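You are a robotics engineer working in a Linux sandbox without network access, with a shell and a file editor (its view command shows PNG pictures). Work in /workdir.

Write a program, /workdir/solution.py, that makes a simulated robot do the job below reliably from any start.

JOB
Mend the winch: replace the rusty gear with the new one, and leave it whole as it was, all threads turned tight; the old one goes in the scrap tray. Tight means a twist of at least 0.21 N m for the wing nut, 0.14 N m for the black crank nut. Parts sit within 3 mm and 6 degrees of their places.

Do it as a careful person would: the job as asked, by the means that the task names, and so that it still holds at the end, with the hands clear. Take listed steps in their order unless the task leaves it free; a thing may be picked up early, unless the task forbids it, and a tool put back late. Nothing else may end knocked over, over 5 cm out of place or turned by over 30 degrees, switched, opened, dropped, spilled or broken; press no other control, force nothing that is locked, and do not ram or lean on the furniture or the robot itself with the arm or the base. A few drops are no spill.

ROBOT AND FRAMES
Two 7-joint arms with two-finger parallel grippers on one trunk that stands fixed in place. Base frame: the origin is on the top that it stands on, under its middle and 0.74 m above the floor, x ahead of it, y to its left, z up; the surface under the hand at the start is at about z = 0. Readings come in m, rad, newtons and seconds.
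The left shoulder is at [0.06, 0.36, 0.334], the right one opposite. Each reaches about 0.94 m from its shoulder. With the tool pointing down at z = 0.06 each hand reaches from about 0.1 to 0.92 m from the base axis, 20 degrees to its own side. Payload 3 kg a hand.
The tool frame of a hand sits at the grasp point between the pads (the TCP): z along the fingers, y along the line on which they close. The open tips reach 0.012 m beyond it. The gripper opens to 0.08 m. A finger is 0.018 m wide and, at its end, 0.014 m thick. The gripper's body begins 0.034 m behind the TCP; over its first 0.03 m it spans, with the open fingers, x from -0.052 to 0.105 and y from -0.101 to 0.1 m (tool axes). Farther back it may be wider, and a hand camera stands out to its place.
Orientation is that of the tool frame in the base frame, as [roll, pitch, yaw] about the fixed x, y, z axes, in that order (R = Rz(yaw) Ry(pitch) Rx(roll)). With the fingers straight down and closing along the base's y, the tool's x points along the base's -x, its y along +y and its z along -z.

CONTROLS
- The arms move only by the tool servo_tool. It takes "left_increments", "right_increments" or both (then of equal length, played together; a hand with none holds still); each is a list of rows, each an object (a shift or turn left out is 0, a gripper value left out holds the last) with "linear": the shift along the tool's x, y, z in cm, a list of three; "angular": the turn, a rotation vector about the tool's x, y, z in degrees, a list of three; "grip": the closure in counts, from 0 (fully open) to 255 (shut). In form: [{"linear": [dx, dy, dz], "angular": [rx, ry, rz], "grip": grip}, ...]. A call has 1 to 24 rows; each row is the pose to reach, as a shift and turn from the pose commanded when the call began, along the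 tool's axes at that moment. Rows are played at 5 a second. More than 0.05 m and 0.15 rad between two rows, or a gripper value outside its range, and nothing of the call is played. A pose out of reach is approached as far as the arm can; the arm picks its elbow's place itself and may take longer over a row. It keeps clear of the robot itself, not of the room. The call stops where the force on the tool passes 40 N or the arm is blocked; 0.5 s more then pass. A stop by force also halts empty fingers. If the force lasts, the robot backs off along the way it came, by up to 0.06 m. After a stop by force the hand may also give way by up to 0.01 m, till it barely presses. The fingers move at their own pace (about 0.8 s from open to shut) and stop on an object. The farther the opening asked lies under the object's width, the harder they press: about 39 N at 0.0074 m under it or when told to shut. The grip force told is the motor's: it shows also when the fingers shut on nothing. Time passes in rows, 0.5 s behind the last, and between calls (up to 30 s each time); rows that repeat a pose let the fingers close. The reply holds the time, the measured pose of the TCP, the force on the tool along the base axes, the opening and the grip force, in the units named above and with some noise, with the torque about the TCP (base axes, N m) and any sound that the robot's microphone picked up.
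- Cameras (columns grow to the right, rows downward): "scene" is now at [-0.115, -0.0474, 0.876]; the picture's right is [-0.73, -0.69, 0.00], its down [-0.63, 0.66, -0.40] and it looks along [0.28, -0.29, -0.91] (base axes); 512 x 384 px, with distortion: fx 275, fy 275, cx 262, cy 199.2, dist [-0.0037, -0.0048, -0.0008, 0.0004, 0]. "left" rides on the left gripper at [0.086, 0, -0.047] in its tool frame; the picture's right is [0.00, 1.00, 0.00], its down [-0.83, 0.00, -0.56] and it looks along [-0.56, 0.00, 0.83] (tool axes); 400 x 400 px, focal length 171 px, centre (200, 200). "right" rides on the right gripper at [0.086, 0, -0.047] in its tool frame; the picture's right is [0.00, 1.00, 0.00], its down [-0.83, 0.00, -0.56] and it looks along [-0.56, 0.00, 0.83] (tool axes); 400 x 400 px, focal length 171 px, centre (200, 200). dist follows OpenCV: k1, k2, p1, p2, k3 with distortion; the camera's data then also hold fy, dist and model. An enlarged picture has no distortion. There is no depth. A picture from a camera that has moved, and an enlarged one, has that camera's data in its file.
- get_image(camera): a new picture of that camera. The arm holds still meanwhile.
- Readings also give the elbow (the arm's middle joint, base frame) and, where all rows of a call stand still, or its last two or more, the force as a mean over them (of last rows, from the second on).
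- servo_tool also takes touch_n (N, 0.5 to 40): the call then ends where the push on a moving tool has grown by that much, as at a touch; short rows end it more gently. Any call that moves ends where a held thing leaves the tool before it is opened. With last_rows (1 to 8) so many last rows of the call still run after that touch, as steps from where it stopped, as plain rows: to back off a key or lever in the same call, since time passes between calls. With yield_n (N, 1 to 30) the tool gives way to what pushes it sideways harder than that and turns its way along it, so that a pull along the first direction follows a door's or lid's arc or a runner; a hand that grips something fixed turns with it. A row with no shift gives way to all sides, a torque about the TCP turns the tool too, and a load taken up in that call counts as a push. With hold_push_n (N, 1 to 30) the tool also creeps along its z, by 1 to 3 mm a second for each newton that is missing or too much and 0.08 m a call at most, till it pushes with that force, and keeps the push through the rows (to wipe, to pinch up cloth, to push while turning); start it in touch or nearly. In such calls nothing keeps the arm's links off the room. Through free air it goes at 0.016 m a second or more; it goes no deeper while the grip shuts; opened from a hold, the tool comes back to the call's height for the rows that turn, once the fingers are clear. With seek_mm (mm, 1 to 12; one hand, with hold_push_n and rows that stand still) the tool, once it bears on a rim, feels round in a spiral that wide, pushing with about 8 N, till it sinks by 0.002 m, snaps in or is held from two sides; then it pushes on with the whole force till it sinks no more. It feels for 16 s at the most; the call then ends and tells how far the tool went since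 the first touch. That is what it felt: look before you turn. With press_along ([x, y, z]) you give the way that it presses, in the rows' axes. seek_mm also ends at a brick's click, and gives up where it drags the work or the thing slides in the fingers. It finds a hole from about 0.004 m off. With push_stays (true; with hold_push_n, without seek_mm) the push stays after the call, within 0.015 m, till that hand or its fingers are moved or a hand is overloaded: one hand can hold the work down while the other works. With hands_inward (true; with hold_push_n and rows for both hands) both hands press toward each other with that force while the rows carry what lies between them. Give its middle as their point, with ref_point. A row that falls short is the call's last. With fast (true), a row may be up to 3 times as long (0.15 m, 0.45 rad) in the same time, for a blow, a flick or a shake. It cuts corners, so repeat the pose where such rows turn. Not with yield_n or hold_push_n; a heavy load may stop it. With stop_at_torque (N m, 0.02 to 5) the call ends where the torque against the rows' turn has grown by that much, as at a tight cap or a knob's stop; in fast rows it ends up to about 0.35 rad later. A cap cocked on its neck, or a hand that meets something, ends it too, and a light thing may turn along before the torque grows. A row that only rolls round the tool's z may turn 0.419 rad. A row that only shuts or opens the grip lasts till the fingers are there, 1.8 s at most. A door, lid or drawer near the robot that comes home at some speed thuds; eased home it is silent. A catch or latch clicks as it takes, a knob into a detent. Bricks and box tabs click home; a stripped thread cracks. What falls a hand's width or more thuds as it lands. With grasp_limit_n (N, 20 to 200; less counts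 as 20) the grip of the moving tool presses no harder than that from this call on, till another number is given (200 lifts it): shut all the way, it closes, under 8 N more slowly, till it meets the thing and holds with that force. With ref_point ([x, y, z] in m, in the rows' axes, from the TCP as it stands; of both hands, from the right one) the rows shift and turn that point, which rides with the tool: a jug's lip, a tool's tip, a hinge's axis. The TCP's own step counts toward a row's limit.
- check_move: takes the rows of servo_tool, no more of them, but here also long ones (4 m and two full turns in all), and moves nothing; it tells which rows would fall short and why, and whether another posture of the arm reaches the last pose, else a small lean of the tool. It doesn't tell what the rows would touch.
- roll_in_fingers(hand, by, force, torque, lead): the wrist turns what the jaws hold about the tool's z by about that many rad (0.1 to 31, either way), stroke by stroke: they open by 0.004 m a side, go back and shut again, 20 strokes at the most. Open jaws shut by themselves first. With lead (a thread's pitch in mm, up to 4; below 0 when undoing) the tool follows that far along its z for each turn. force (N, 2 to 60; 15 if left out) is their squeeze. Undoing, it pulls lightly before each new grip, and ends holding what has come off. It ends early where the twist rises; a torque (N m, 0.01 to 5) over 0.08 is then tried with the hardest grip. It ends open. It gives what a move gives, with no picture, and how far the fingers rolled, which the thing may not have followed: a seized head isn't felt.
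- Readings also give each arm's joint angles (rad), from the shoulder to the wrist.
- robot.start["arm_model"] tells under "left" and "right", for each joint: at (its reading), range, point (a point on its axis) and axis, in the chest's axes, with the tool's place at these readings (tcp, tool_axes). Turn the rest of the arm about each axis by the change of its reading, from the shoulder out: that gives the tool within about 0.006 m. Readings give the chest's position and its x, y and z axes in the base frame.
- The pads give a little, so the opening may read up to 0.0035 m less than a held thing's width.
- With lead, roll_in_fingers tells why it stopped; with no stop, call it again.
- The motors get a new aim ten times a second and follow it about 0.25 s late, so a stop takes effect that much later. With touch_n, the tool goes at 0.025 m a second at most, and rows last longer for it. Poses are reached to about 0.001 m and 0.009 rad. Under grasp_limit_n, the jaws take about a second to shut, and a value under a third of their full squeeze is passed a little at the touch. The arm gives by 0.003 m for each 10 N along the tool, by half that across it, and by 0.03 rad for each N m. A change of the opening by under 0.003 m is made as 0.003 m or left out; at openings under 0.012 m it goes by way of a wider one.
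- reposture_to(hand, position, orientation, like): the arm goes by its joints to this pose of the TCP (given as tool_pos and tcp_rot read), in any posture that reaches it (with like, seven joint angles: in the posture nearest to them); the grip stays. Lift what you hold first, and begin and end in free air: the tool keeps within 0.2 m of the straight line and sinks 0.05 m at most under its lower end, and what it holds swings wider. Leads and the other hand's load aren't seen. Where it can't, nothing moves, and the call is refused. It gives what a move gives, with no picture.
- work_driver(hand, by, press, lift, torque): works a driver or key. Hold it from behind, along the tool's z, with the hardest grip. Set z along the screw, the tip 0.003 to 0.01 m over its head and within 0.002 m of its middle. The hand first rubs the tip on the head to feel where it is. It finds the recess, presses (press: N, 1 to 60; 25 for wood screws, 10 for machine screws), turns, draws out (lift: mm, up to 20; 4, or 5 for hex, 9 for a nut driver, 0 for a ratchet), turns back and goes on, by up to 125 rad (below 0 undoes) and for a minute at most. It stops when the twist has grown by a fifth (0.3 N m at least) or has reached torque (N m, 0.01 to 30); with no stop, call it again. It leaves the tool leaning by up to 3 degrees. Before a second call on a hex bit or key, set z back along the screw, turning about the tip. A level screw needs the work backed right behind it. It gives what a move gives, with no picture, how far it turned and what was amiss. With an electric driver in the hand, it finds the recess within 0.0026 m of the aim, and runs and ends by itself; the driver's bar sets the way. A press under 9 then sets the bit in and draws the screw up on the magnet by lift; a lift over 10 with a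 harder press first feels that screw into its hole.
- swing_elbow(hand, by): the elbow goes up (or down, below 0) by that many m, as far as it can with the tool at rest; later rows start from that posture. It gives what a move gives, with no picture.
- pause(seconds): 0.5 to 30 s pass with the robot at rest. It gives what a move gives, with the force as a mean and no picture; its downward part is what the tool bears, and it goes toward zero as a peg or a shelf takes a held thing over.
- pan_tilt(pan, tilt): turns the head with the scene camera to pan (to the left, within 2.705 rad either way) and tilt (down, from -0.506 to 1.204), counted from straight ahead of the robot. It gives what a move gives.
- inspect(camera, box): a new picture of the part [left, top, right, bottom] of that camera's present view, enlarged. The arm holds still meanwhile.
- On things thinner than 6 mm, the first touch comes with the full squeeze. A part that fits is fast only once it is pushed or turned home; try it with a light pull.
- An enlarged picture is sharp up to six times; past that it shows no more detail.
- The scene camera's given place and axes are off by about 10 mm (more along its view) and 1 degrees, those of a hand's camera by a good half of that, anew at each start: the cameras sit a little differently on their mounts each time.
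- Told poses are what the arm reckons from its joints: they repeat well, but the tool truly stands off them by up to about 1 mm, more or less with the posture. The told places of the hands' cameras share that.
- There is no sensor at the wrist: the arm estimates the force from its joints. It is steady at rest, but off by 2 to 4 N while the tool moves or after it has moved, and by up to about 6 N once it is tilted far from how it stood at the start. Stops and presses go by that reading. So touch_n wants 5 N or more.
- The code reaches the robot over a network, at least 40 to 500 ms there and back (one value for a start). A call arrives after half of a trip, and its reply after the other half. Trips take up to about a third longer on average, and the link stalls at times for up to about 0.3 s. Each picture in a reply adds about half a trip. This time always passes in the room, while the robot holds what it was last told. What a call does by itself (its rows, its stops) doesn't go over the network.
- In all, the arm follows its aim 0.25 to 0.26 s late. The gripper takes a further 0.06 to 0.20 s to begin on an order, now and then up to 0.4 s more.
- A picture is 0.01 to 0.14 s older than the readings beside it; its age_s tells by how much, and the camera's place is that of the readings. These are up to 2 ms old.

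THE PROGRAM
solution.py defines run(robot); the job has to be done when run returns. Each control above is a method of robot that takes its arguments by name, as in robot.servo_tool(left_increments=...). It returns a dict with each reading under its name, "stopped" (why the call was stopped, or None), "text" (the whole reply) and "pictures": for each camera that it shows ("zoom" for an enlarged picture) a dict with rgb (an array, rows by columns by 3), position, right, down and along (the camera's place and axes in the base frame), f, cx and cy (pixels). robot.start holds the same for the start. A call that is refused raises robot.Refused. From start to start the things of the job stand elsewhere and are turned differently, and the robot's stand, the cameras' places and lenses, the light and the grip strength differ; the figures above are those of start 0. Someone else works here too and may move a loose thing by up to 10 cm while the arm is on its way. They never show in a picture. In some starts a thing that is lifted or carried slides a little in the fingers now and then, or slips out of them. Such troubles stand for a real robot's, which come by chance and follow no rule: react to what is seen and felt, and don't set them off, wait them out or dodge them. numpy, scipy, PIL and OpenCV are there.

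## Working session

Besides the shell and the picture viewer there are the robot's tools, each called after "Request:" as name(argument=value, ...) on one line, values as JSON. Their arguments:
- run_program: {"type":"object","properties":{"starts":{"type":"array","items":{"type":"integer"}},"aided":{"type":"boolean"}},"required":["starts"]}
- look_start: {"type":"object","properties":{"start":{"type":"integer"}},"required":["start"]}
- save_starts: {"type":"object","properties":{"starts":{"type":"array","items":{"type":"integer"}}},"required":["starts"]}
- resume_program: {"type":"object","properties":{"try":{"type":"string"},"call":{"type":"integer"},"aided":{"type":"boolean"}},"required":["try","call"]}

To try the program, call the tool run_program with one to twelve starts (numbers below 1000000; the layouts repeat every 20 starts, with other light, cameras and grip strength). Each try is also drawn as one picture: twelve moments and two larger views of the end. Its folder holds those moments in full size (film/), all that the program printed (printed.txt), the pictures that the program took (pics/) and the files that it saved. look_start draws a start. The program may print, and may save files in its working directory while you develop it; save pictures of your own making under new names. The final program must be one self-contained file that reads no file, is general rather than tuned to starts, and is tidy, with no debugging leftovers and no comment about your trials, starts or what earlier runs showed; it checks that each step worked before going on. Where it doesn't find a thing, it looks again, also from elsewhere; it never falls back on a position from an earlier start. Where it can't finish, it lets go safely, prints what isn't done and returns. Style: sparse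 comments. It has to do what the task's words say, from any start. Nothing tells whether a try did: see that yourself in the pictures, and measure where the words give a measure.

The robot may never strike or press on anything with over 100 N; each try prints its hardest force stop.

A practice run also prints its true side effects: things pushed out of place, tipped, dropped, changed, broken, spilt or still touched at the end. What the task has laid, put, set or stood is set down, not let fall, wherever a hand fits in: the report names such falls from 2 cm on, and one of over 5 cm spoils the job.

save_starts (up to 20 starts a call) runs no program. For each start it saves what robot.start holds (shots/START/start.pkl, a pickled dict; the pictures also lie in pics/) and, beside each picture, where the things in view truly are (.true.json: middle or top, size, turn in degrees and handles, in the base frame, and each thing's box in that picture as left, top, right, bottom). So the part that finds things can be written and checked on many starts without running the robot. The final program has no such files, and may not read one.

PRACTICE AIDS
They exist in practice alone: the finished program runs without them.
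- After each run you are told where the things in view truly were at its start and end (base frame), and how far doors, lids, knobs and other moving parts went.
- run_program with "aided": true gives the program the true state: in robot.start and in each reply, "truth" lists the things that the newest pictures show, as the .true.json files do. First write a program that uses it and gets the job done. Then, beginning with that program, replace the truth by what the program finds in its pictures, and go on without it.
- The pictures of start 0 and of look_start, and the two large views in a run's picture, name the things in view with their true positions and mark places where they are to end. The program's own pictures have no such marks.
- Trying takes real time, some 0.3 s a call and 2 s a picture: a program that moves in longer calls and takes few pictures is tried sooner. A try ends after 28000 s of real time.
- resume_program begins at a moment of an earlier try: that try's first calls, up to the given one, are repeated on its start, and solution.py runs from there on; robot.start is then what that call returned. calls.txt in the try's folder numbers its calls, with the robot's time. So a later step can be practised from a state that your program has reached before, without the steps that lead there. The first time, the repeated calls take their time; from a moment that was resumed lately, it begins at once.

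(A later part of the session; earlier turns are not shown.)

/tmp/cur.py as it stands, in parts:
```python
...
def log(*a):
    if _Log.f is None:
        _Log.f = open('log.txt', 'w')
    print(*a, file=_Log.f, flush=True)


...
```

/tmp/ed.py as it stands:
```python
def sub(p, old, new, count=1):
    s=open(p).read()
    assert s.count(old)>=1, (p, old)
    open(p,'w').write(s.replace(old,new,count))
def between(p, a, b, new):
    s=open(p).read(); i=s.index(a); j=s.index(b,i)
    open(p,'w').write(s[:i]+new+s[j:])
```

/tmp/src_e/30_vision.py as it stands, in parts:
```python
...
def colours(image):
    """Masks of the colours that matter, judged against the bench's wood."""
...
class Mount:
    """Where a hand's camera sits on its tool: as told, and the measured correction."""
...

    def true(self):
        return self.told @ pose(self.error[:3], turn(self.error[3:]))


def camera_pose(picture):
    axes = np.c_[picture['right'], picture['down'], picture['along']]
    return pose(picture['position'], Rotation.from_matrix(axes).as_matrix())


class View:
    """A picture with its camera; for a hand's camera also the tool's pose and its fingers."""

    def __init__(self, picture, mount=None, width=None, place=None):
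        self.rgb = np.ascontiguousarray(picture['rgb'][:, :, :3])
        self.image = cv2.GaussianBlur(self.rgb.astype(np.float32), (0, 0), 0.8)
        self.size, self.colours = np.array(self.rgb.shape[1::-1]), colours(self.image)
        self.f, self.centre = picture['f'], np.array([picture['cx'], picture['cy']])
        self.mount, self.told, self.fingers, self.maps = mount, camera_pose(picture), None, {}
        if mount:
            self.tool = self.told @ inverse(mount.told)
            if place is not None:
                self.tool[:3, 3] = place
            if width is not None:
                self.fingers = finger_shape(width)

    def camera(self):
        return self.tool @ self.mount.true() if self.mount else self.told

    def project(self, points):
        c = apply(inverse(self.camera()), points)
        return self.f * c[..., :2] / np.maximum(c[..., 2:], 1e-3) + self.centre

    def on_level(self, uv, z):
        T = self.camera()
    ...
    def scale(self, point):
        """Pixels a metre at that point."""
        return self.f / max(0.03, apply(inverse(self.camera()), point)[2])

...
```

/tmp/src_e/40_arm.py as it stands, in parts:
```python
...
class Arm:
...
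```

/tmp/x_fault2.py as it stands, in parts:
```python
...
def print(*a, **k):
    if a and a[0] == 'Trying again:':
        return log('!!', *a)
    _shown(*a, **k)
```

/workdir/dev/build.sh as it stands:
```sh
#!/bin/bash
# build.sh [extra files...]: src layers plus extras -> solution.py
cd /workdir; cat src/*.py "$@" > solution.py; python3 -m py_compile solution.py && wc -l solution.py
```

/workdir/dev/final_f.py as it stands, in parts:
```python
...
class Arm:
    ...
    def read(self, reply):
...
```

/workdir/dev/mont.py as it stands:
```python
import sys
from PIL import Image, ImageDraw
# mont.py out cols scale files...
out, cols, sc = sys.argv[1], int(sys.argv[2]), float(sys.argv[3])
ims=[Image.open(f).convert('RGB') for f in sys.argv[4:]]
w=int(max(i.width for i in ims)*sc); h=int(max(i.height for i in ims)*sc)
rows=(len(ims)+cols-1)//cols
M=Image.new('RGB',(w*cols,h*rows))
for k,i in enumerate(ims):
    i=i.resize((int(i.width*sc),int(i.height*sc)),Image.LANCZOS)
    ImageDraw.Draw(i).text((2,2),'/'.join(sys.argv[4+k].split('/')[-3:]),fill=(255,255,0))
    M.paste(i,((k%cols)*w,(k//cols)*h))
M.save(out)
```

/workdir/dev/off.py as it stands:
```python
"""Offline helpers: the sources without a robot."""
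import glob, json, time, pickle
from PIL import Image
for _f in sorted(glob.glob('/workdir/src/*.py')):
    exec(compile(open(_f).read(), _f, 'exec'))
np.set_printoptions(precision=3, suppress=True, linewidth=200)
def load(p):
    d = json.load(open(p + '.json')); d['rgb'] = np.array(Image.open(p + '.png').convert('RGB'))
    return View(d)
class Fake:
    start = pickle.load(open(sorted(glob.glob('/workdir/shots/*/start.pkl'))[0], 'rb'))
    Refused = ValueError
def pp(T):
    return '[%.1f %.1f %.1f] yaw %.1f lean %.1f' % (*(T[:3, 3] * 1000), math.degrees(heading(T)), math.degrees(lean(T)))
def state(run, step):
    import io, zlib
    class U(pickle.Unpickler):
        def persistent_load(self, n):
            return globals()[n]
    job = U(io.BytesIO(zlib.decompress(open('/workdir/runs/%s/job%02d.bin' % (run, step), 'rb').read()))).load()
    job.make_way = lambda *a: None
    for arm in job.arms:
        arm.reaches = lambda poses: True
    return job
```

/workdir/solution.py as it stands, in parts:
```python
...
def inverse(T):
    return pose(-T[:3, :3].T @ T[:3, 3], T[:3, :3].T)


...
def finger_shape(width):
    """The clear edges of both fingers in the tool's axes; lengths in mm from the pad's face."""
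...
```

Request:
run_program(starts=[600,601,602,603,604,605,606,607,608,609,610,611])

```text
start 600: the program ran to its end; ended at 1545 s after 788 calls; force stops 0; side effects: none; picture: runs/117_start600/film.png
truly, at the start (base frame, m): winch frame middle [0.201, -0.168, 0.055], turned -136.0 degrees; new gear middle [0.354, -0.372, 0.044], turned -142.0 degrees; winch cover plate middle [0.201, -0.168, 0.06], turned -136.0 degrees; winch crank middle [0.204, -0.214, 0.106], turned -136.0 degrees; wing nut middle [0.255, -0.115, 0.067], turned -136.0 degrees; wing nut middle [0.146, -0.221, 0.067], turned -136.0 degrees; black crank nut middle [0.18, -0.188, 0.108], turned -136.0 degrees; rusty gear middle [0.18, -0.188, 0.056], turned -136.0 degrees; winch scrap top [0.384, -0.506, 0.004], turned -118.0 degrees; leaflet middle [0.597, -0.23, 0.133], turned -87.0 degrees; oil can middle [0.63, 0.18, 0.093], turned -75.0 degrees; scrap tray middle [0.384, -0.506, 0.018], turned -118.0 degrees
truly, at the end (base frame, m): winch frame middle [0.205, -0.167, 0.055], turned -136.0 degrees; new gear middle [0.184, -0.187, 0.056], turned -134.0 degrees; winch cover plate middle [0.206, -0.166, 0.06], turned -135.0 degrees; winch crank middle [0.21, -0.211, 0.106], turned -134.0 degrees; wing nut middle [0.26, -0.114, 0.067], turned -57.0 degrees; black crank nut middle [0.184, -0.187, 0.108], turned 38.0 degrees; rusty gear middle [0.383, -0.504, 0.048], turned -177.0 degrees; winch scrap top [0.384, -0.506, 0.004], turned -118.0 degrees; scrap tray middle [0.384, -0.506, 0.018], turned -118.0 degrees; oil can middle [0.63, 0.18, 0.093], turned -75.0 degrees
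The wing nut is tight: 0.63 N m.
The wing nut is tight: 0.44 N m.
The black nut is tight: 0.44 N m.
The winch is mended.

start 601: the program ran to its end; ended at 1574 s after 858 calls; force stops 0; side effects: none; picture: runs/117_start601/film.png
truly, at the start (base frame, m): winch frame middle [0.261, -0.226, 0.055], turned -57.0 degrees; new gear middle [0.308, -0.413, 0.044], turned 23.0 degrees; winch cover plate middle [0.261, -0.226, 0.06], turned -57.0 degrees; winch crank middle [0.307, -0.23, 0.106], turned -57.0 degrees; wing nut middle [0.22, -0.162, 0.067], turned -57.0 degrees; wing nut middle [0.303, -0.289, 0.067], turned -57.0 degrees; black crank nut middle [0.277, -0.25, 0.108], turned -57.0 degrees; rusty gear middle [0.277, -0.25, 0.056], turned -57.0 degrees; winch scrap top [0.237, -0.622, 0.004], turned -93.0 degrees; leaflet middle [0.491, -0.352, 0.133], turned -85.0 degrees; scrap tray middle [0.237, -0.622, 0.018], turned -93.0 degrees; oil can middle [0.58, 0.13, 0.093], turned -75.0 degrees; wire brush middle [0.57, -0.77, 0.02], turned -98.0 degrees
truly, at the end (base frame, m): winch frame middle [0.26, -0.224, 0.055], turned -57.0 degrees; new gear middle [0.276, -0.249, 0.056], turned 2.0 degrees; winch cover plate middle [0.261, -0.225, 0.06], turned -57.0 degrees; winch crank middle [0.306, -0.231, 0.106], turned -59.0 degrees; wing nut middle [0.219, -0.161, 0.067], turned -75.0 degrees; wing nut middle [0.302, -0.288, 0.067], turned -68.0 degrees; black crank nut middle [0.276, -0.249, 0.108], turned -51.0 degrees; rusty gear middle [0.238, -0.623, 0.048], turned -153.0 degrees; winch scrap top [0.237, -0.622, 0.004], turned -93.0 degrees; scrap tray middle [0.237, -0.622, 0.018], turned -93.0 degrees; leaflet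 middle [0.491, -0.352, 0.133], turned -85.0 degrees; wire brush middle [0.57, -0.77, 0.02], turned -98.0 degrees
Trying again: the wing nut slipped out of the fingers
The wing nut is tight: 0.46 N m.
The wing nut is tight: 0.49 N m.
The black nut is tight: 0.44 N m.
The winch is mended.

start 602: the program ran to its end; ended at 77 s after 32 calls; force stops 0; side effects: none; picture: runs/117_start602/film.png
truly, at the start (base frame, m): winch frame middle [0.313, -0.315, 0.055], turned -79.0 degrees; new gear middle [0.402, -0.164, 0.044], turned 114.0 degrees; winch cover plate middle [0.313, -0.315, 0.06], turned -79.0 degrees; winch crank middle [0.353, -0.337, 0.106], turned -79.0 degrees; wing nut middle [0.327, -0.39, 0.067], turned -79.0 degrees; black crank nut middle [0.318, -0.343, 0.108], turned -79.0 degrees; rusty gear middle [0.318, -0.343, 0.056], turned -79.0 degrees; leaflet middle [0.594, -0.271, 0.133], turned -92.0 degrees; oil can middle [0.63, 0.18, 0.093], turned -75.0 degrees; scrap tray middle [0.232, -0.55, 0.018], turned -71.0 degrees; wire brush middle [0.62, -0.72, 0.02], turned -98.0 degrees
truly, at the end (base frame, m): winch frame middle [0.313, -0.315, 0.055], turned -79.0 degrees; new gear middle [0.402, -0.164, 0.044], turned 114.0 degrees; winch cover plate middle [0.313, -0.315, 0.06], turned -79.0 degrees; winch crank middle [0.353, -0.337, 0.106], turned -79.0 degrees; wing nut middle [0.298, -0.24, 0.067], turned -79.0 degrees; wing nut middle [0.327, -0.39, 0.067], turned -79.0 degrees; black crank nut middle [0.318, -0.343, 0.108], turned -79.0 degrees; rusty gear middle [0.318, -0.343, 0.056], turned -79.0 degrees; winch scrap top [0.232, -0.55, 0.004], turned -71.0 degrees; leaflet middle [0.594,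 -0.271, 0.133], turned -92.0 degrees; scrap tray middle [0.232, -0.55, 0.018], turned -71.0 degrees; oil can middle [0.63, 0.18, 0.093], turned -75.0 degrees
Stopped: the winch cannot be moved to where it is needed. Not done: make room, measure the winch, take the black nut off, take the crank off, take the wing nut off, take the wing nut off, take the cover plate off, scrap the rusty gear, fit the new gear, fit the cover plate, fit the wing nut, fit the wing nut, fit the crank, fit the black nut, put the winch back, clear the hands.

start 603: the program ran to its end; ended at 1397 s after 783 calls; force stops 0; side effects: none; picture: runs/117_start603/film.png
truly, at the start (base frame, m): winch frame middle [0.294, 0.166, 0.055], turned -24.0 degrees; new gear middle [0.313, 0.014, 0.044], turned 132.0 degrees; winch cover plate middle [0.294, 0.166, 0.06], turned -24.0 degrees; winch crank middle [0.335, 0.187, 0.106], turned -24.0 degrees; wing nut middle [0.224, 0.196, 0.067], turned -24.0 degrees; wing nut middle [0.364, 0.136, 0.067], turned -24.0 degrees; black crank nut middle [0.321, 0.154, 0.108], turned -24.0 degrees; rusty gear middle [0.321, 0.155, 0.056], turned -24.0 degrees; winch scrap top [0.23, -0.154, 0.004], turned -162.0 degrees; leaflet middle [0.599, 0.17, 0.133], turned -84.0 degrees; oil can middle [0.63, 0.58, 0.093], turned -75.0 degrees; wire brush middle [0.62, -0.32, 0.02], turned -98.0 degrees
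truly, at the end (base frame, m): winch frame middle [0.299, 0.169, 0.055], turned -24.0 degrees; new gear middle [0.325, 0.157, 0.056], turned 159.0 degrees; winch cover plate middle [0.298, 0.169, 0.06], turned -24.0 degrees; winch crank middle [0.338, 0.189, 0.106], turned -22.0 degrees; wing nut middle [0.229, 0.199, 0.067], turned -14.0 degrees; wing nut middle [0.368, 0.138, 0.067], turned -23.0 degrees; black crank nut middle [0.325, 0.157, 0.108], turned 143.0 degrees; rusty gear middle [0.246, -0.134, 0.048], turned -42.0 degrees; winch scrap top [0.23, -0.154, 0.004], turned -162.0 degrees; wire brush middle [0.62, -0.32, 0.02], turned -98.0 degrees; oil can middle [0.63, 0.58, 0.093], turned -75.0 degrees; scrap tray middle [0.23, -0.154, 0.018], turned -162.0 degrees
The wing nut is tight: 0.51 N m.
The wing nut is tight: 0.51 N m.
The black nut is tight: 0.37 N m.
The winch is mended.

start 604: the program ran to its end; ended at 1920 s after 901 calls; force stops 0; side effects: none; picture: runs/117_start604/film.png
truly, at the start (base frame, m): winch frame middle [0.263, 0.213, 0.055], turned -107.0 degrees; new gear middle [0.321, 0.057, 0.044], turned 31.0 degrees; winch cover plate middle [0.263, 0.213, 0.06], turned -107.0 degrees; winch crank middle [0.288, 0.175, 0.106], turned -107.0 degrees; wing nut middle [0.285, 0.286, 0.067], turned -107.0 degrees; black crank nut middle [0.254, 0.185, 0.108], turned -107.0 degrees; rusty gear middle [0.254, 0.185, 0.056], turned -107.0 degrees; winch scrap top [0.263, -0.165, 0.004], turned -174.0 degrees; leaflet middle [0.473, 0.249, 0.133], turned -94.0 degrees; oil can middle [0.63, 0.58, 0.093], turned -75.0 degrees
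truly, at the end (base frame, m): winch frame middle [0.252, 0.217, 0.055], turned -102.0 degrees; new gear middle [0.246, 0.188, 0.056], turned 78.0 degrees; winch cover plate middle [0.252, 0.217, 0.06], turned -102.0 degrees; winch crank middle [0.28, 0.18, 0.106], turned -103.0 degrees; wing nut middle [0.267, 0.291, 0.067], turned -26.0 degrees; wing nut middle [0.237, 0.142, 0.067], turned -28.0 degrees; black crank nut middle [0.246, 0.188, 0.108], turned -100.0 degrees; rusty gear middle [0.264, -0.174, 0.016], turned -80.0 degrees; winch scrap top [0.263, -0.172, 0.004], turned -176.0 degrees; wire brush middle [0.62, -0.32, 0.02], turned -98.0 degrees; scrap tray middle [0.263, -0.172, 0.018], turned -176.0 degrees; oil can middle [0.63, 0.58, 0.093], turned -75.0 degrees
Trying again: the rusty gear slipped out of the fingers
Trying again: the rusty gear is not where it was
The wing nut is tight: 0.47 N m.
The wing nut is tight: 0.47 N m.
The black nut is tight: 0.49 N m.
The winch is mended.

start 605: the program ran to its end; ended at 1501 s after 723 calls; force stops 0; side effects: none; picture: runs/117_start605/film.png
truly, at the start (base frame, m): winch frame middle [0.337, 0.196, 0.055], turned -95.0 degrees; new gear middle [0.358, 0.058, 0.044], turned 88.0 degrees; winch cover plate middle [0.337, 0.196, 0.06], turned -95.0 degrees; winch crank middle [0.37, 0.164, 0.106], turned -95.0 degrees; wing nut middle [0.343, 0.272, 0.067], turned -95.0 degrees; black crank nut middle [0.334, 0.167, 0.108], turned -95.0 degrees; winch scrap top [0.291, -0.176, 0.004], turned -85.0 degrees; leaflet middle [0.557, 0.156, 0.133], turned -86.0 degrees; oil can middle [0.63, 0.58, 0.093], turned -75.0 degrees; scrap tray middle [0.291, -0.176, 0.018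], turned -85.0 degrees
truly, at the end (base frame, m): winch frame middle [0.337, 0.196, 0.055], turned -95.0 degrees; new gear middle [0.334, 0.167, 0.056], turned 87.0 degrees; winch cover plate middle [0.337, 0.197, 0.06], turned -94.0 degrees; winch crank middle [0.369, 0.165, 0.106], turned -94.0 degrees; wing nut middle [0.343, 0.272, 0.067], turned -31.0 degrees; wing nut middle [0.33, 0.12, 0.067], turned -37.0 degrees; black crank nut middle [0.334, 0.167, 0.108], turned 79.0 degrees; rusty gear middle [0.304, -0.152, 0.048], turned -115.0 degrees; winch scrap top [0.291, -0.176, 0.004], turned -85.0 degrees; wire brush middle [0.62, -0.32, 0.02], turned -98.0 degrees; scrap tray middle [0.291, -0.176, 0.018], turned -85.0 degrees; oil can middle [0.63, 0.58, 0.093], turned -75.0 degrees
The wing nut is tight: 0.81 N m.
The wing nut is tight: 0.77 N m.
The black nut is tight: 0.48 N m.
The winch is mended.

start 606: the program ran to its end; ended at 1426 s after 789 calls; force stops 0; side effects: none; picture: runs/117_start606/film.png
truly, at the start (base frame, m): winch frame middle [0.212, -0.198, 0.055], turned -115.0 degrees; new gear middle [0.437, -0.259, 0.044], turned -150.0 degrees; winch cover plate middle [0.212, -0.198, 0.06], turned -115.0 degrees; winch crank middle [0.232, -0.239, 0.106], turned -115.0 degrees; wing nut middle [0.18, -0.267, 0.067], turned -115.0 degrees; black crank nut middle [0.2, -0.224, 0.108], turned -115.0 degrees; rusty gear middle [0.2, -0.224, 0.056], turned -115.0 degrees; winch scrap top [0.329, -0.464, 0.004], turned -132.0 degrees; leaflet middle [0.617, -0.241, 0.133], turned -89.0 degrees; scrap tray middle [0.329, -0.464, 0.018], turned -132.0 degrees; oil can middle [0.63, 0.18, 0.093], turned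 -75.0 degrees
truly, at the end (base frame, m): winch frame middle [0.218, -0.195, 0.055], turned -114.0 degrees; new gear middle [0.206, -0.221, 0.056], turned -112.0 degrees; winch cover plate middle [0.218, -0.195, 0.06], turned -114.0 degrees; winch crank middle [0.239, -0.234, 0.106], turned -112.0 degrees; wing nut middle [0.249, -0.126, 0.067], turned -51.0 degrees; black crank nut middle [0.206, -0.221, 0.108], turned -107.0 degrees; rusty gear middle [0.355, -0.457, 0.048], turned 168.0 degrees; winch scrap top [0.329, -0.464, 0.004], turned -132.0 degrees; scrap tray middle [0.329, -0.464, 0.018], turned -132.0 degrees; oil can middle [0.63, 0.18, 0.093], turned -75.0 degrees
The wing nut is tight: 0.59 N m.
The wing nut is tight: 0.49 N m.
The black nut is tight: 0.57 N m.
The winch is mended.

start 607: the program ran to its end; ended at 1629 s after 861 calls; force stops 0; side effects: none; picture: runs/117_start607/film.png
truly, at the start (base frame, m): winch frame middle [0.324, 0.105, 0.055], turned -76.0 degrees; new gear middle [0.181, -0.246, 0.044], turned -129.0 degrees; winch cover plate middle [0.324, 0.105, 0.06], turned -76.0 degrees; winch crank middle [0.365, 0.085, 0.106], turned -76.0 degrees; wing nut middle [0.306, 0.179, 0.067], turned -76.0 degrees; wing nut middle [0.342, 0.031, 0.067], turned -76.0 degrees; black crank nut middle [0.331, 0.077, 0.108], turned -76.0 degrees; rusty gear middle [0.331, 0.077, 0.056], turned -76.0 degrees; winch scrap top [0.317, -0.123, 0.004], turned 164.0 degrees; leaflet middle [0.556, -0.04, 0.133], turned -83.0 degrees; oil can middle [0.63, 0.38, 0.093], turned -75.0 degrees; scrap tray middle [0.317, -0.123, 0.018], turned 164.0 degrees
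truly, at the end (base frame, m): winch frame middle [0.324, 0.105, 0.055], turned -77.0 degrees; new gear middle [0.33, 0.077, 0.056], turned -136.0 degrees; winch cover plate middle [0.323, 0.106, 0.06], turned -77.0 degrees; winch crank middle [0.364, 0.085, 0.106], turned -77.0 degrees; wing nut middle [0.306, 0.179, 0.067], turned -21.0 degrees; wing nut middle [0.341, 0.031, 0.067], turned -35.0 degrees; black crank nut middle [0.33, 0.077, 0.108], turned -76.0 degrees; rusty gear middle [0.318, -0.123, 0.048], turned -77.0 degrees; winch scrap top [0.317, -0.123, 0.004], turned 164.0 degrees; oil can middle [0.63, 0.38, 0.093], turned -75.0 degrees; wire brush middle [0.62, -0.52, 0.02], turned -98.0 degrees
Trying again: the left arm met something on its way
Trying again: the left arm met something on its way
Trying again: the new gear is not where it was
The wing nut is tight: 0.47 N m.
The wing nut is tight: 0.43 N m.
The black nut is tight: 0.51 N m.
The winch is mended.

start 608: the program ran to its end; ended at 1547 s after 754 calls; force stops 0; side effects: none; picture: runs/117_start608/film.png
truly, at the start (base frame, m): winch frame middle [0.316, -0.208, 0.055], turned -95.0 degrees; new gear middle [0.185, -0.333, 0.044], turned 71.0 degrees; winch cover plate middle [0.316, -0.207, 0.06], turned -95.0 degrees; winch crank middle [0.349, -0.239, 0.106], turned -95.0 degrees; wing nut middle [0.309, -0.283, 0.067], turned -95.0 degrees; black crank nut middle [0.313, -0.236, 0.108], turned -95.0 degrees; winch scrap top [0.367, -0.605, 0.004], turned -118.0 degrees; leaflet middle [0.528, -0.206, 0.133], turned -90.0 degrees; scrap tray middle [0.367, -0.605, 0.018], turned -118.0 degrees; oil can middle [0.58, 0.18, 0.093], turned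 -75.0 degrees; wire brush middle [0.57, -0.72, 0.02], turned -98.0 degrees
truly, at the end (base frame, m): winch frame middle [0.315, -0.207, 0.055], turned -95.0 degrees; new gear middle [0.312, -0.236, 0.056], turned -35.0 degrees; winch cover plate middle [0.315, -0.208, 0.06], turned -95.0 degrees; winch crank middle [0.347, -0.24, 0.106], turned -96.0 degrees; wing nut middle [0.308, -0.283, 0.067], turned -76.0 degrees; black crank nut middle [0.312, -0.236, 0.108], turned -83.0 degrees; rusty gear middle [0.368, -0.605, 0.048], turned -148.0 degrees; winch scrap top [0.367, -0.605, 0.004], turned -118.0 degrees; scrap tray middle [0.367, -0.605, 0.018], turned -118.0 degrees; oil can middle [0.58, 0.18, 0.093], turned -75.0 degrees; wire brush middle [0.57, -0.72, 0.02], turned -98.0 degrees
Trying again: the left arm fell short
The wing nut is tight: 0.48 N m.
The wing nut is tight: 0.82 N m.
The black nut is tight: 0.53 N m.
The winch is mended.

start 609: the program ran to its end; ended at 1867 s after 891 calls; force stops 0; side effects: none; picture: runs/117_start609/film.png
truly, at the start (base frame, m): winch frame middle [0.29, 0.096, 0.055], turned -83.0 degrees; new gear middle [0.148, 0.059, 0.044], turned -73.0 degrees; winch cover plate middle [0.29, 0.096, 0.06], turned -83.0 degrees; winch crank middle [0.329, 0.072, 0.106], turned -83.0 degrees; wing nut middle [0.28, 0.172, 0.067], turned -83.0 degrees; wing nut middle [0.3, 0.021, 0.067], turned -83.0 degrees; black crank nut middle [0.294, 0.067, 0.108], turned -83.0 degrees; rusty gear middle [0.294, 0.068, 0.056], turned -83.0 degrees; winch scrap top [0.182, -0.165, 0.004], turned -3.0 degrees; leaflet middle [0.52, -0.038, 0.133], turned -86.0 degrees; oil can middle [0.58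, 0.43, 0.093], turned -75.0 degrees
truly, at the end (base frame, m): winch frame middle [0.29, 0.095, 0.055], turned -82.0 degrees; new gear middle [0.293, 0.067, 0.056], turned -82.0 degrees; winch cover plate middle [0.29, 0.096, 0.06], turned -82.0 degrees; winch crank middle [0.328, 0.071, 0.106], turned -83.0 degrees; wing nut middle [0.28, 0.171, 0.067], turned -79.0 degrees; wing nut middle [0.3, 0.02, 0.067], turned -42.0 degrees; black crank nut middle [0.293, 0.066, 0.108], turned -88.0 degrees; rusty gear middle [0.205, -0.151, 0.048], turned -123.0 degrees; winch scrap top [0.182, -0.165, 0.004], turned -3.0 degrees; wire brush middle [0.579, -0.482, 0.02], turned -105.0 degrees
Trying again: the cover plate is not where it was
The wing nut is tight: 0.58 N m.
The wing nut is tight: 0.74 N m.
The black nut is tight: 0.47 N m.
The winch is mended.

start 610: the program ran to its end; ended at 1535 s after 849 calls; force stops 0; side effects: none; picture: runs/117_start610/film.png
truly, at the start (base frame, m): winch frame middle [0.34, 0.05, 0.055], turned -21.0 degrees; new gear middle [0.476, -0.262, 0.044], turned -30.0 degrees; winch cover plate middle [0.34, 0.05, 0.06], turned -21.0 degrees; winch crank middle [0.38, 0.073, 0.106], turned -21.0 degrees; wing nut middle [0.411, 0.023, 0.067], turned -21.0 degrees; black crank nut middle [0.367, 0.04, 0.108], turned -21.0 degrees; rusty gear middle [0.367, 0.04, 0.056], turned -21.0 degrees; winch scrap top [0.151, -0.19, 0.004], turned 154.0 degrees; oil can middle [0.63, 0.38, 0.093], turned -75.0 degrees; leaflet middle [0.601, 0.009, 0.133], turned -83.0 degrees; wire brush middle [0.62, -0.52, 0.02], turned -98.0 degrees
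truly, at the end (base frame, m): winch frame middle [0.339, 0.049, 0.055], turned -22.0 degrees; new gear middle [0.366, 0.038, 0.056], turned -20.0 degrees; winch cover plate middle [0.339, 0.05, 0.06], turned -21.0 degrees; winch crank middle [0.379, 0.071, 0.106], turned -22.0 degrees; wing nut middle [0.269, 0.078, 0.067], turned -20.0 degrees; black crank nut middle [0.366, 0.039, 0.108], turned -20.0 degrees; rusty gear middle [0.157, -0.177, 0.048], turned -26.0 degrees; winch scrap top [0.151, -0.19, 0.004], turned 154.0 degrees; oil can middle [0.63, 0.38, 0.093], turned -75.0 degrees; wire brush middle [0.62, -0.52, 0.02], turned -98.0 degrees
The wing nut is tight: 0.45 N m.
Trying again: the wing nut is not where it was
The wing nut is tight: 0.64 N m.
The black nut is tight: 0.43 N m.
The winch is mended.

start 611: the program ran to its end; ended at 1484 s after 794 calls; force stops 0; side effects: none; picture: runs/117_start611/film.png
truly, at the start (base frame, m): winch frame middle [0.236, 0.117, 0.055], turned -56.0 degrees; new gear middle [0.408, -0.019, 0.044], turned -113.0 degrees; winch cover plate middle [0.236, 0.117, 0.06], turned -56.0 degrees; winch crank middle [0.281, 0.113, 0.106], turned -56.0 degrees; wing nut middle [0.194, 0.181, 0.067], turned -56.0 degrees; wing nut middle [0.278, 0.054, 0.067], turned -56.0 degrees; black crank nut middle [0.252, 0.093, 0.108], turned -56.0 degrees; winch scrap top [0.233, -0.161, 0.004], turned -38.0 degrees; oil can middle [0.63, 0.38, 0.093], turned -75.0 degrees; leaflet middle [0.592, -0.148, 0.133], turned -86.0 degrees
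truly, at the end (base frame, m): winch frame middle [0.236, 0.113, 0.055], turned -57.0 degrees; new gear middle [0.252, 0.089, 0.056], turned -117.0 degrees; winch cover plate middle [0.236, 0.114, 0.06], turned -57.0 degrees; winch crank middle [0.281, 0.108, 0.106], turned -58.0 degrees; wing nut middle [0.195, 0.177, 0.067], turned -12.0 degrees; wing nut middle [0.278, 0.05, 0.067], turned -35.0 degrees; black crank nut middle [0.252, 0.089, 0.108], turned 112.0 degrees; rusty gear middle [0.243, -0.149, 0.048], turned -68.0 degrees; winch scrap top [0.233, -0.161, 0.004], turned -38.0 degrees; oil can middle [0.63, 0.38, 0.093], turned -75.0 degrees; wire brush middle [0.62, -0.52, 0.02], turned -98.0 degrees
Trying again: the right arm fell short
The wing nut is tight: 0.43 N m.
The wing nut is tight: 0.44 N m.
The black nut is tight: 0.49 N m.
The winch is mended.
```

```bash
cd /workdir; cmp solution.py dev/final_f.py && echo same; cat runs/117_start602/calls.txt | tr '\n' ';'; ls runs/117_start602/pics/*.png; python3 dev/mont.py /tmp/m.png 3 1 $(ls runs/117_start602/pics/*.png | grep -v 000_); ls dev
```

```text
same
1 0.8 s servo_tool;2 2.5 s servo_tool;3 5.8 s servo_tool;4 7.1 s pause;5 7.2 s get_image;6 8.9 s servo_tool;7 10.8 s servo_tool;8 12.6 s servo_tool;9 14.3 s servo_tool;10 15.4 s pause;11 15.6 s get_image;12 20.3 s servo_tool;13 21.4 s swing_elbow;14 22.5 s pause;15 22.6 s get_image;16 23.9 s swing_elbow;17 25.7 s servo_tool;18 28.5 s servo_tool;19 29.7 s swing_elbow;20 30.8 s pause;21 30.9 s get_image;22 32.6 s servo_tool;23 34.4 s servo_tool;24 36.2 s servo_tool;25 37.9 s servo_tool;26 39.0 s pause;27 39.0 s get_image;28 43.6 s servo_tool;29 44.8 s pause;30 44.9 s get_image;31 75.7 s servo_tool;32 76.6 s servo_tool;runs/117_start602/pics/000_left.png
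runs/117_start602/pics/000_right.png
runs/117_start602/pics/000_scene.png
runs/117_start602/pics/006_left.png
runs/117_start602/pics/013_left.png
runs/117_start602/pics/018_left.png
runs/117_start602/pics/026_right.png
runs/117_start602/pics/033_right.png
runs/117_start602/pics/037_right.png
base.py
brief.sh
build.sh
ctx.sh
final_a.py
final_b.py
final_c.py
final_d.py
final_e.py
final_f.py
geo.py
late.sh
lay.py
lib.py
log.py
mont.py
off.py
plans.sh
resume.py
seq.py
shapes_param.py
show.sh
st.py
sum.sh
surv.py
x_cal.py
x_drop.py
x_esc.py
x_fault.py
x_hull.py
x_reach.py
x_read.py
x_rep.py
x_survey.py
x_twist.py
```

View /tmp/m.png

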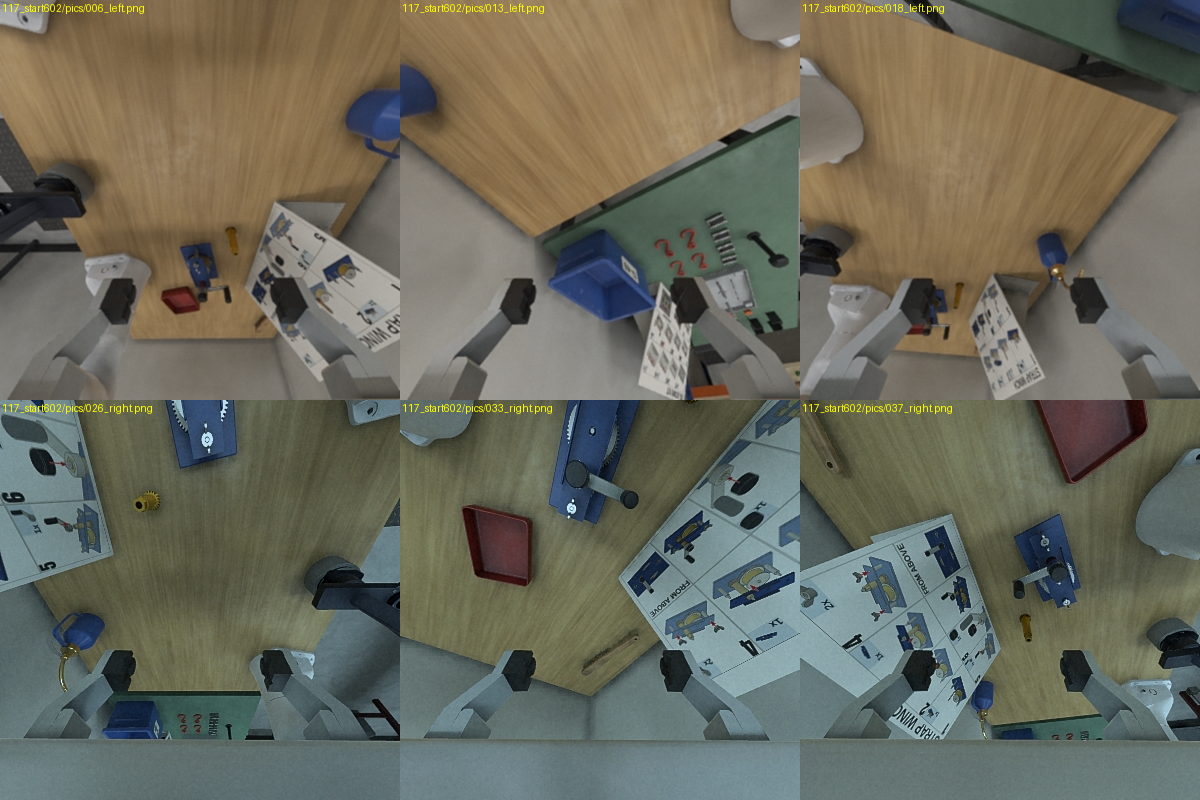

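```bash
cd /workdir && sed -n '1,/^class Mount/p' src/30_vision.py; cat > /tmp/t_wood.py <<'EOF'
exec(open('/workdir/dev/off.py').read())
import sys
ims=[]
for p in sys.argv[1:]:
    v=load(p[:-4]); im=v.rgb.copy(); im[v.colours['wood']]=im[v.colours['wood']]*0.4+np.array([150,0,150])
    ims.append(im)
while len(ims)%3: ims.append(ims[0]*0)
Image.fromarray(np.vstack([np.hstack(ims[k:k+3]) for k in range(0,len(ims),3)])).save('/tmp/m.png')
EOF
python3 /tmp/t_wood.py runs/117_start602/pics/0[23]*_right.png
```

```text
def sample(image, uv):
    """Bilinear values of image at an (n, k, 2) array of pixel places."""
    uv = (uv - 0.5).astype(np.float32)
    return cv2.remap(image, uv[..., 0], uv[..., 1], cv2.INTER_LINEAR, borderMode=cv2.BORDER_REPLICATE)


def colours(image):
    """Masks of the colours that matter, judged against the bench's wood."""
    logs = np.log(image + 8)
    red, blue, light = logs[..., 0] - logs[..., 1], logs[..., 2] - logs[..., 1], logs.mean(2)
    woody = (abs(red - 0.2) < 0.12) & (abs(blue + 0.37) < 0.16)
    usual = [np.median(c[woody]) for c in (red, blue, light)] if woody.mean() > 0.03 else (0.2, -0.37, 4.6)
    red, blue, light = red - usual[0], blue - usual[1], light - usual[2]
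    pale = (abs(red + 0.17) < 0.12) & (blue > 0.17) & (blue < 0.56)
    return {'wood': (abs(red) < 0.08) & (abs(blue - 0.01) < 0.15),
            'blue': (red < -0.26) & (blue > 0.56),
            'gold': blue < -0.33,
            'red': (red > 0.38) & (blue > -0.15),
            'rust': (abs(red - 0.3) < 0.18) & (abs(blue + 0.4 * red - 0.14) < 0.14) & (light < 0),
            'black': (red < 0.05) & (blue > 0.1) & (blue < 0.6) & (light < -0.45),
            'steel': pale & (light > -0.45)}


class Mount:
```

View /tmp/m.png

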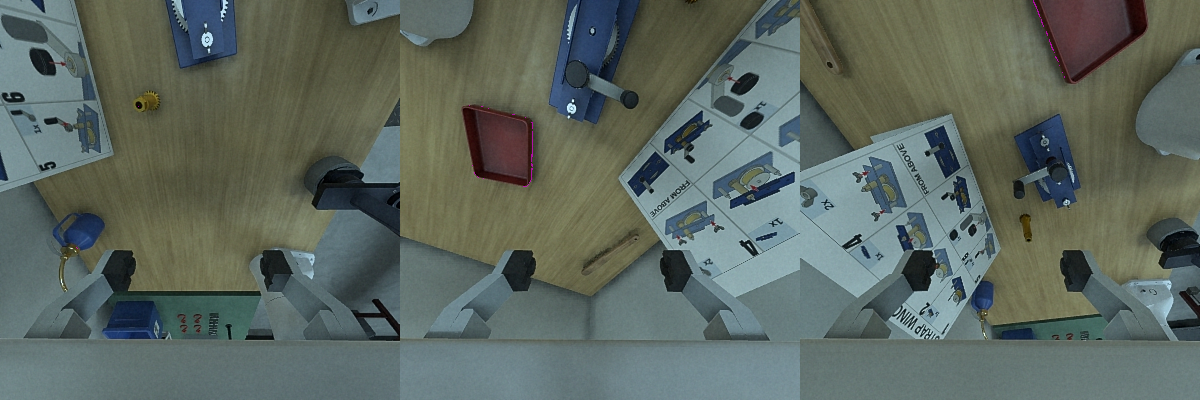

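```bash
cd /workdir && cat > /tmp/t_cast.py <<'EOF'
import glob,cv2,numpy as np,re
from PIL import Image
np.set_printoptions(precision=3,suppress=True,linewidth=200)
rows={}
for d in sorted(glob.glob('runs/*')):
    st=int(d.split('start')[1])
    for side in ('left','right'):
        ps=[p for p in sorted(glob.glob(d+'/pics/*_%s.png'%side))]
        if len(ps)<4 or (st,side) in rows or int(ps[3].split('/')[-1].split('_')[0])>60: continue
        def rb(p):
            im=cv2.GaussianBlur(np.array(Image.open(p).convert('RGB')).astype(np.float32),(0,0),0.8); l=np.log(im+8)
            return l[...,0]-l[...,1], l[...,2]-l[...,1], l.mean(2)
        r,b,l=rb(ps[0]); body=[np.median(c[-40:]) for c in (r,b,l)]
        r,b,l=rb(ps[1]); body1=[np.median(c[-40:]) for c in (r,b,l)]
        m=(abs(r-body1[0]-0.2)<0.15)&(abs(b-body1[1]+0.33)<0.17)
        rows[st,side]=body+[np.median(c[m]) for c in (r,b,l)]+[m.mean()]+body1
A=np.array(list(rows.values())); K=list(rows)
print(len(A)); print('mean',A.mean(0)); print('std ',A.std(0)); print('min ',A.min(0)); print('max ',A.max(0))
for D in (A[:,3:6]-A[:,:3],A[:,3:6]-A[:,7:]): print('diff',D.mean(0),D.std(0),D.min(0),D.max(0))
for c in (3,4):
    o=A[:,c].argsort()
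    for k in list(o[:4])+list(o[-3:]): print(K[k],A[k])
EOF
python3 /tmp/t_cast.py
```

```text
190
mean [ 0.052 -0.089  4.829  0.196 -0.358  4.694  0.434  0.052 -0.098  4.79 ]
std  [0.037 0.036 0.104 0.036 0.036 0.099 0.068 0.038 0.039 0.121]
min  [-0.143 -0.201  4.548 -0.013 -0.477  4.397  0.287 -0.158 -0.21   4.398]
max  [ 0.144  0.012  5.06   0.272 -0.258  4.934  0.555  0.145  0.011  5.124]
diff [ 0.145 -0.269 -0.135] [0.012 0.013 0.105] [ 0.106 -0.298 -0.397] [ 0.168 -0.236  0.217]
diff [ 0.144 -0.261 -0.097] [0.014 0.021 0.098] [ 0.108 -0.302 -0.33 ] [ 0.174 -0.22   0.134]
(602, 'right') [-0.143  0.012  4.834 -0.013 -0.258  4.527  0.431 -0.158  0.011  4.738]
(456, 'right') [-0.052 -0.085  4.938  0.081 -0.342  4.897  0.368 -0.035 -0.11   4.977]
(550, 'right') [-0.039 -0.007  4.754  0.093 -0.272  4.728  0.39  -0.037 -0.031  4.795]
(606, 'left') [-0.02  -0.052  4.694  0.109 -0.312  4.577  0.545 -0.04  -0.044  4.678]
(603, 'right') [ 0.131 -0.17   4.693  0.266 -0.441  4.591  0.481  0.143 -0.206  4.605]
(518, 'right') [ 0.144 -0.14   4.777  0.271 -0.396  4.604  0.299  0.136 -0.15   4.795]
(489, 'right') [ 0.136 -0.162  4.762  0.272 -0.421  4.608  0.345  0.145 -0.189  4.709]
(537, 'left') [ 0.06  -0.201  4.749  0.224 -0.477  4.562  0.391  0.071 -0.21   4.718]
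(603, 'right') [ 0.131 -0.17   4.693  0.266 -0.441  4.591  0.481  0.143 -0.206  4.605]
(485, 'left') [ 0.108 -0.158  4.968  0.259 -0.44   4.834  0.359  0.091 -0.142  5.124]
(603, 'left') [ 0.107 -0.151  4.676  0.252 -0.432  4.55   0.404  0.1   -0.148  4.712]
(450, 'right') [ 0.04  -0.039  4.812  0.162 -0.292  4.784  0.386  0.046 -0.066  4.861]
(550, 'right') [-0.039 -0.007  4.754  0.093 -0.272  4.728  0.39  -0.037 -0.031  4.795]
(602, 'right') [-0.143  0.012  4.834 -0.013 -0.258  4.527  0.431 -0.158  0.011  4.738]
```

```bash
cd /workdir && grep -n "View(\|Mount(\|\.mount\b\|\.fingers\|\.told" src/*.py | cut -c1-190; sed -n '/    def project/,/^def grid/p' src/30_vision.py
```

```text
src/30_vision.py:30:        self.told, self.error = told, np.zeros(6)
src/30_vision.py:33:        return self.told @ pose(self.error[:3], turn(self.error[3:]))
src/30_vision.py:49:        self.mount, self.told, self.fingers, self.maps = mount, camera_pose(picture), None, {}
src/30_vision.py:51:            self.tool = self.told @ inverse(mount.told)
src/30_vision.py:55:                self.fingers = finger_shape(width)
src/30_vision.py:58:        return self.tool @ self.mount.true() if self.mount else self.told
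src/30_vision.py:80:        if self.fingers and shape is not self.fingers:
src/30_vision.py:81:            others = list(others) + [(self.fingers, self.tool)]
src/30_vision.py:190:            miss, trust, by_pose, by_mount = edge_rows(view, view.fingers, view.tool, reach, ())
src/30_vision.py:219:    mount, found = views[0].mount, []
src/30_vision.py:225:            T = search([view], view.fingers, [view.tool], shifts, 1.5 * step)[0][1]
src/30_vision.py:228:        found.append((sum(support([each], each.fingers, each.tool) for each in views), mount.error))
src/30_vision.py:235:    mount, corners, T = views[0].mount, shape.corners()[::12], poses[0]
src/40_arm.py:58:        self.mount = Mount(inverse(self.at) @ camera_pose(picture))
src/40_arm.py:274:            return View(self.robot.get_image(camera=self.side)['pictures'][self.side], self.mount, self.width, self.at[:3, 3])
src/40_arm.py:276:        c = apply(inverse(self.at @ self.mount.true()), points)
src/40_arm.py:283:        return View(reply['pictures']['zoom'], self.mount, self.width, self.at[:3, 3])
src/70_hands.py:95:            sight_fingers(own + [View(self.robot.start['pictures'][arm.side], arm.mount, self.robot.start[arm.side + '_width'])])
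src/70_hands.py:112:            fit([view for view in views if view.mount is arm.mount], self.winch.shape, self.origin, ON_BENCH, mount=arm.mount)
src/80_job.py:130:        arm.mount.error[:3] += T[2, 3] * arm.mount.told[2, :3]
src/80_job.py:259:        eye, points = (inverse(plate.in_hand) @ arm.mount.true())[:3, 3], apply(winch.pose, winch.outline()[::6])
    def project(self, points):
        c = apply(inverse(self.camera()), points)
        return self.f * c[..., :2] / np.maximum(c[..., 2:], 1e-3) + self.centre

    def on_level(self, uv, z):
        T = self.camera()
        rays = np.concatenate([(uv - self.centre) / self.f, np.ones(uv.shape[:-1] + (1,))], -1) @ T[:3, :3].T
        return T[:3, 3] + rays * ((z - T[2, 3]) / np.minimum(rays[..., 2:], -1e-3))

    def inside(self, uv, margin=3):
        return ((uv > margin) & (uv < self.size - margin)).all(-1)

    def visible(self, shape, T, others=()):
        """Visible edge points of a shape (its own axes), with their pixels and normals."""
        eye = self.camera()[:3, 3]
        points, tangents = shape.seen_from(apply(inverse(T), eye))
        world = apply(T, points)
        uv = self.project(world)
        along = self.project(apply(T, points + 1e-4 * tangents)) - uv
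        keep = self.inside(uv)
        if self.fingers and shape is not self.fingers:
            others = list(others) + [(self.fingers, self.tool)]
        for other, at in others:
            keep &= ~other.hides(apply(inverse(at), world), apply(inverse(at), eye))
        return points[keep], uv[keep], unit(along[keep])[:, ::-1] * [1, -1]

    def edges(self, uv, normals, reach):
        """The clearest edge near each pixel along its normal: offset and contrast."""
        steps = np.arange(-math.ceil(reach) - 1.5, math.ceil(reach) + 1.6, 0.5)
        line = uv[:, None] + steps[:, None] * normals[:, None]
        along = (normals[:, ::-1] * [1, -1])[:, None]
        values = sum(sample(self.image, line + k * along) for k in (-1.5, 0, 1.5)) / 3
        slope = np.linalg.norm(values[:, 4:] - values[:, :-4], axis=2)
        steps, rows = steps[2:-2], np.arange(len(uv))
        contrast = slope / (values[:, 2:-2].mean(2) + 30)
        peak = (slope[:, 1:-1] >= slope[:, :-2]) & (slope[:, 1:-1] > slope[:, 2:])
        merit = peak * np.sqrt(contrast[:, 1:-1].clip(0, 0.5)) * np.exp(-0.7 * (steps[1:-1] / reach) ** 2)
        best = merit.argmax(1) + 1
        a, b, c = (slope[rows, best + k] for k in (-1, 0, 1))
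        offset = steps[best] + (0.25 * (a - c) / np.minimum(a - 2 * b + c, -1e-6)).clip(-0.5, 0.5)
        return offset, contrast[rows, best] * peak[rows, best - 1]

    def ridges(self, radius):
        """Edge strength for eight directions of the normal, spread by radius pixels."""
        radius = max(1, round(radius))
        if radius not in self.maps:
            gx, gy = (cv2.Sobel(self.image, cv2.CV_32F, k, 1 - k) / 4 for k in (1, 0))
            light = self.image.mean(2) + 30
            slopes = [np.linalg.norm(math.cos(k * PI / 8) * gx + math.sin(k * PI / 8) * gy, axis=2) / light for k in range(8)]
            disc = cv2.getStructuringElement(cv2.MORPH_ELLIPSE, (2 * radius - 1,) * 2)
            strengths = [np.sqrt(((slopes[k] - 1.5 * slopes[k - 4] - 0.03) / 0.2).clip(0, 1)) for k in range(8)]
            maps = np.stack([cv2.GaussianBlur(cv2.dilate(s, disc), (0, 0), 0.3 + radius / 2) for s in strengths])
            maps[:, [0, -1]] = maps[:, :, [0, -1]] = 0
            self.maps[radius] = maps
        return self.maps[radius]

    def scale(self, point):
        """Pixels a metre at that point."""
        return self.f / max(0.03, apply(inverse(self.camera()), point)[2])

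    def cover(self, shape, T):
        """Mask of the pixels that the shape fills."""
        mask = np.zeros(self.rgb.shape[:2], np.uint8)
        for _, hull in shape.solids:
            corners = self.project(apply(T, hull)).clip(-5000, 5000)
            cv2.fillConvexPoly(mask, cv2.convexHull(corners.astype(np.int32)), 1)
        return mask > 0


def grid(span, step, axes=(X, Y)):
```

```bash
cd /workdir && cat > /tmp/e3.py <<'EOF'
exec(open('/tmp/ed.py').read())
p='src/30_vision.py'
between(p,"def colours(image):","    red, blue, light = red - usual",'''def tints(image):
    """Redness, blueness and lightness on a log scale."""
    logs = np.log(image + 8.0)
    return logs[..., 0] - logs[..., 1], logs[..., 2] - logs[..., 1], logs.mean(2)


def colours(image, wood):
    """Masks of the colours that matter, judged against the bench's wood, which has about those tints."""
    red, blue, light = tints(image)
    woody = (abs(red - wood[0]) < 0.12) & (abs(blue - wood[1]) < 0.16)
    usual = [np.median(c[woody]) for c in (red, blue, light)] if woody.mean() > 0.03 else wood
''')
between(p,"class Mount:","    def true(self)",'''class Mount:
    """A hand's camera: where it sits on its tool as told, the measured correction, and how it shows wood."""

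    def __init__(self, picture, tool):
        self.told, self.error = inverse(tool) @ camera_pose(picture), np.zeros(6)
        red, blue, _ = (np.median(c) for c in tints(picture['rgb'][-40:, :, :3]))  # the gripper's body shows the cast
        self.wood = red + 0.145, blue - 0.28, 4.6

''')
between(p,"class View:","    def project",'''class View:
    """A picture from a hand, with its camera, the tool's pose and the fingers."""

    def __init__(self, picture, mount, width, place=None):
        self.rgb = np.ascontiguousarray(picture['rgb'][:, :, :3])
        self.image = cv2.GaussianBlur(self.rgb.astype(np.float32), (0, 0), 0.8)
        self.size, self.colours = np.array(self.rgb.shape[1::-1]), colours(self.image, mount.wood)
        self.f, self.centre = picture['f'], np.array([picture['cx'], picture['cy']])
        self.mount, self.fingers, self.maps = mount, finger_shape(width), {}
        self.tool = camera_pose(picture) @ inverse(mount.told)
        if place is not None:
            self.tool[:3, 3] = place

    def camera(self):
        return self.tool @ self.mount.true()

''')
sub(p,"        if self.fingers and shape is not self.fingers:","        if shape is not self.fingers:")
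sub('src/40_arm.py',"Mount(inverse(self.at) @ camera_pose(picture))","Mount(picture, self.at)")
between('dev/off.py',"def load(p):","class Fake",'''def picture(p):
    d = json.load(open(p + '.json')); d['rgb'] = np.array(Image.open(p + '.png').convert('RGB'))
    return d
def load(p, side='right', width=0.08):
    side = 'left' if p.endswith('left') else side
    mount = Mount(picture(p.rsplit('/', 1)[0] + '/000_' + side), np.eye(4))
    mount.told = Arm(Fake, side).mount.told
    return View(picture(p), mount, width)
''')
EOF
python3 /tmp/e3.py && dev/build.sh && awk 'length>130' solution.py; cp solution.py dev/final_g.py; python3 /tmp/t_wood.py runs/117_start602/pics/0[23]*_right.png runs/117_start603/pics/0[0-3][1-9]_right.png
```

```text
2097 solution.py
```

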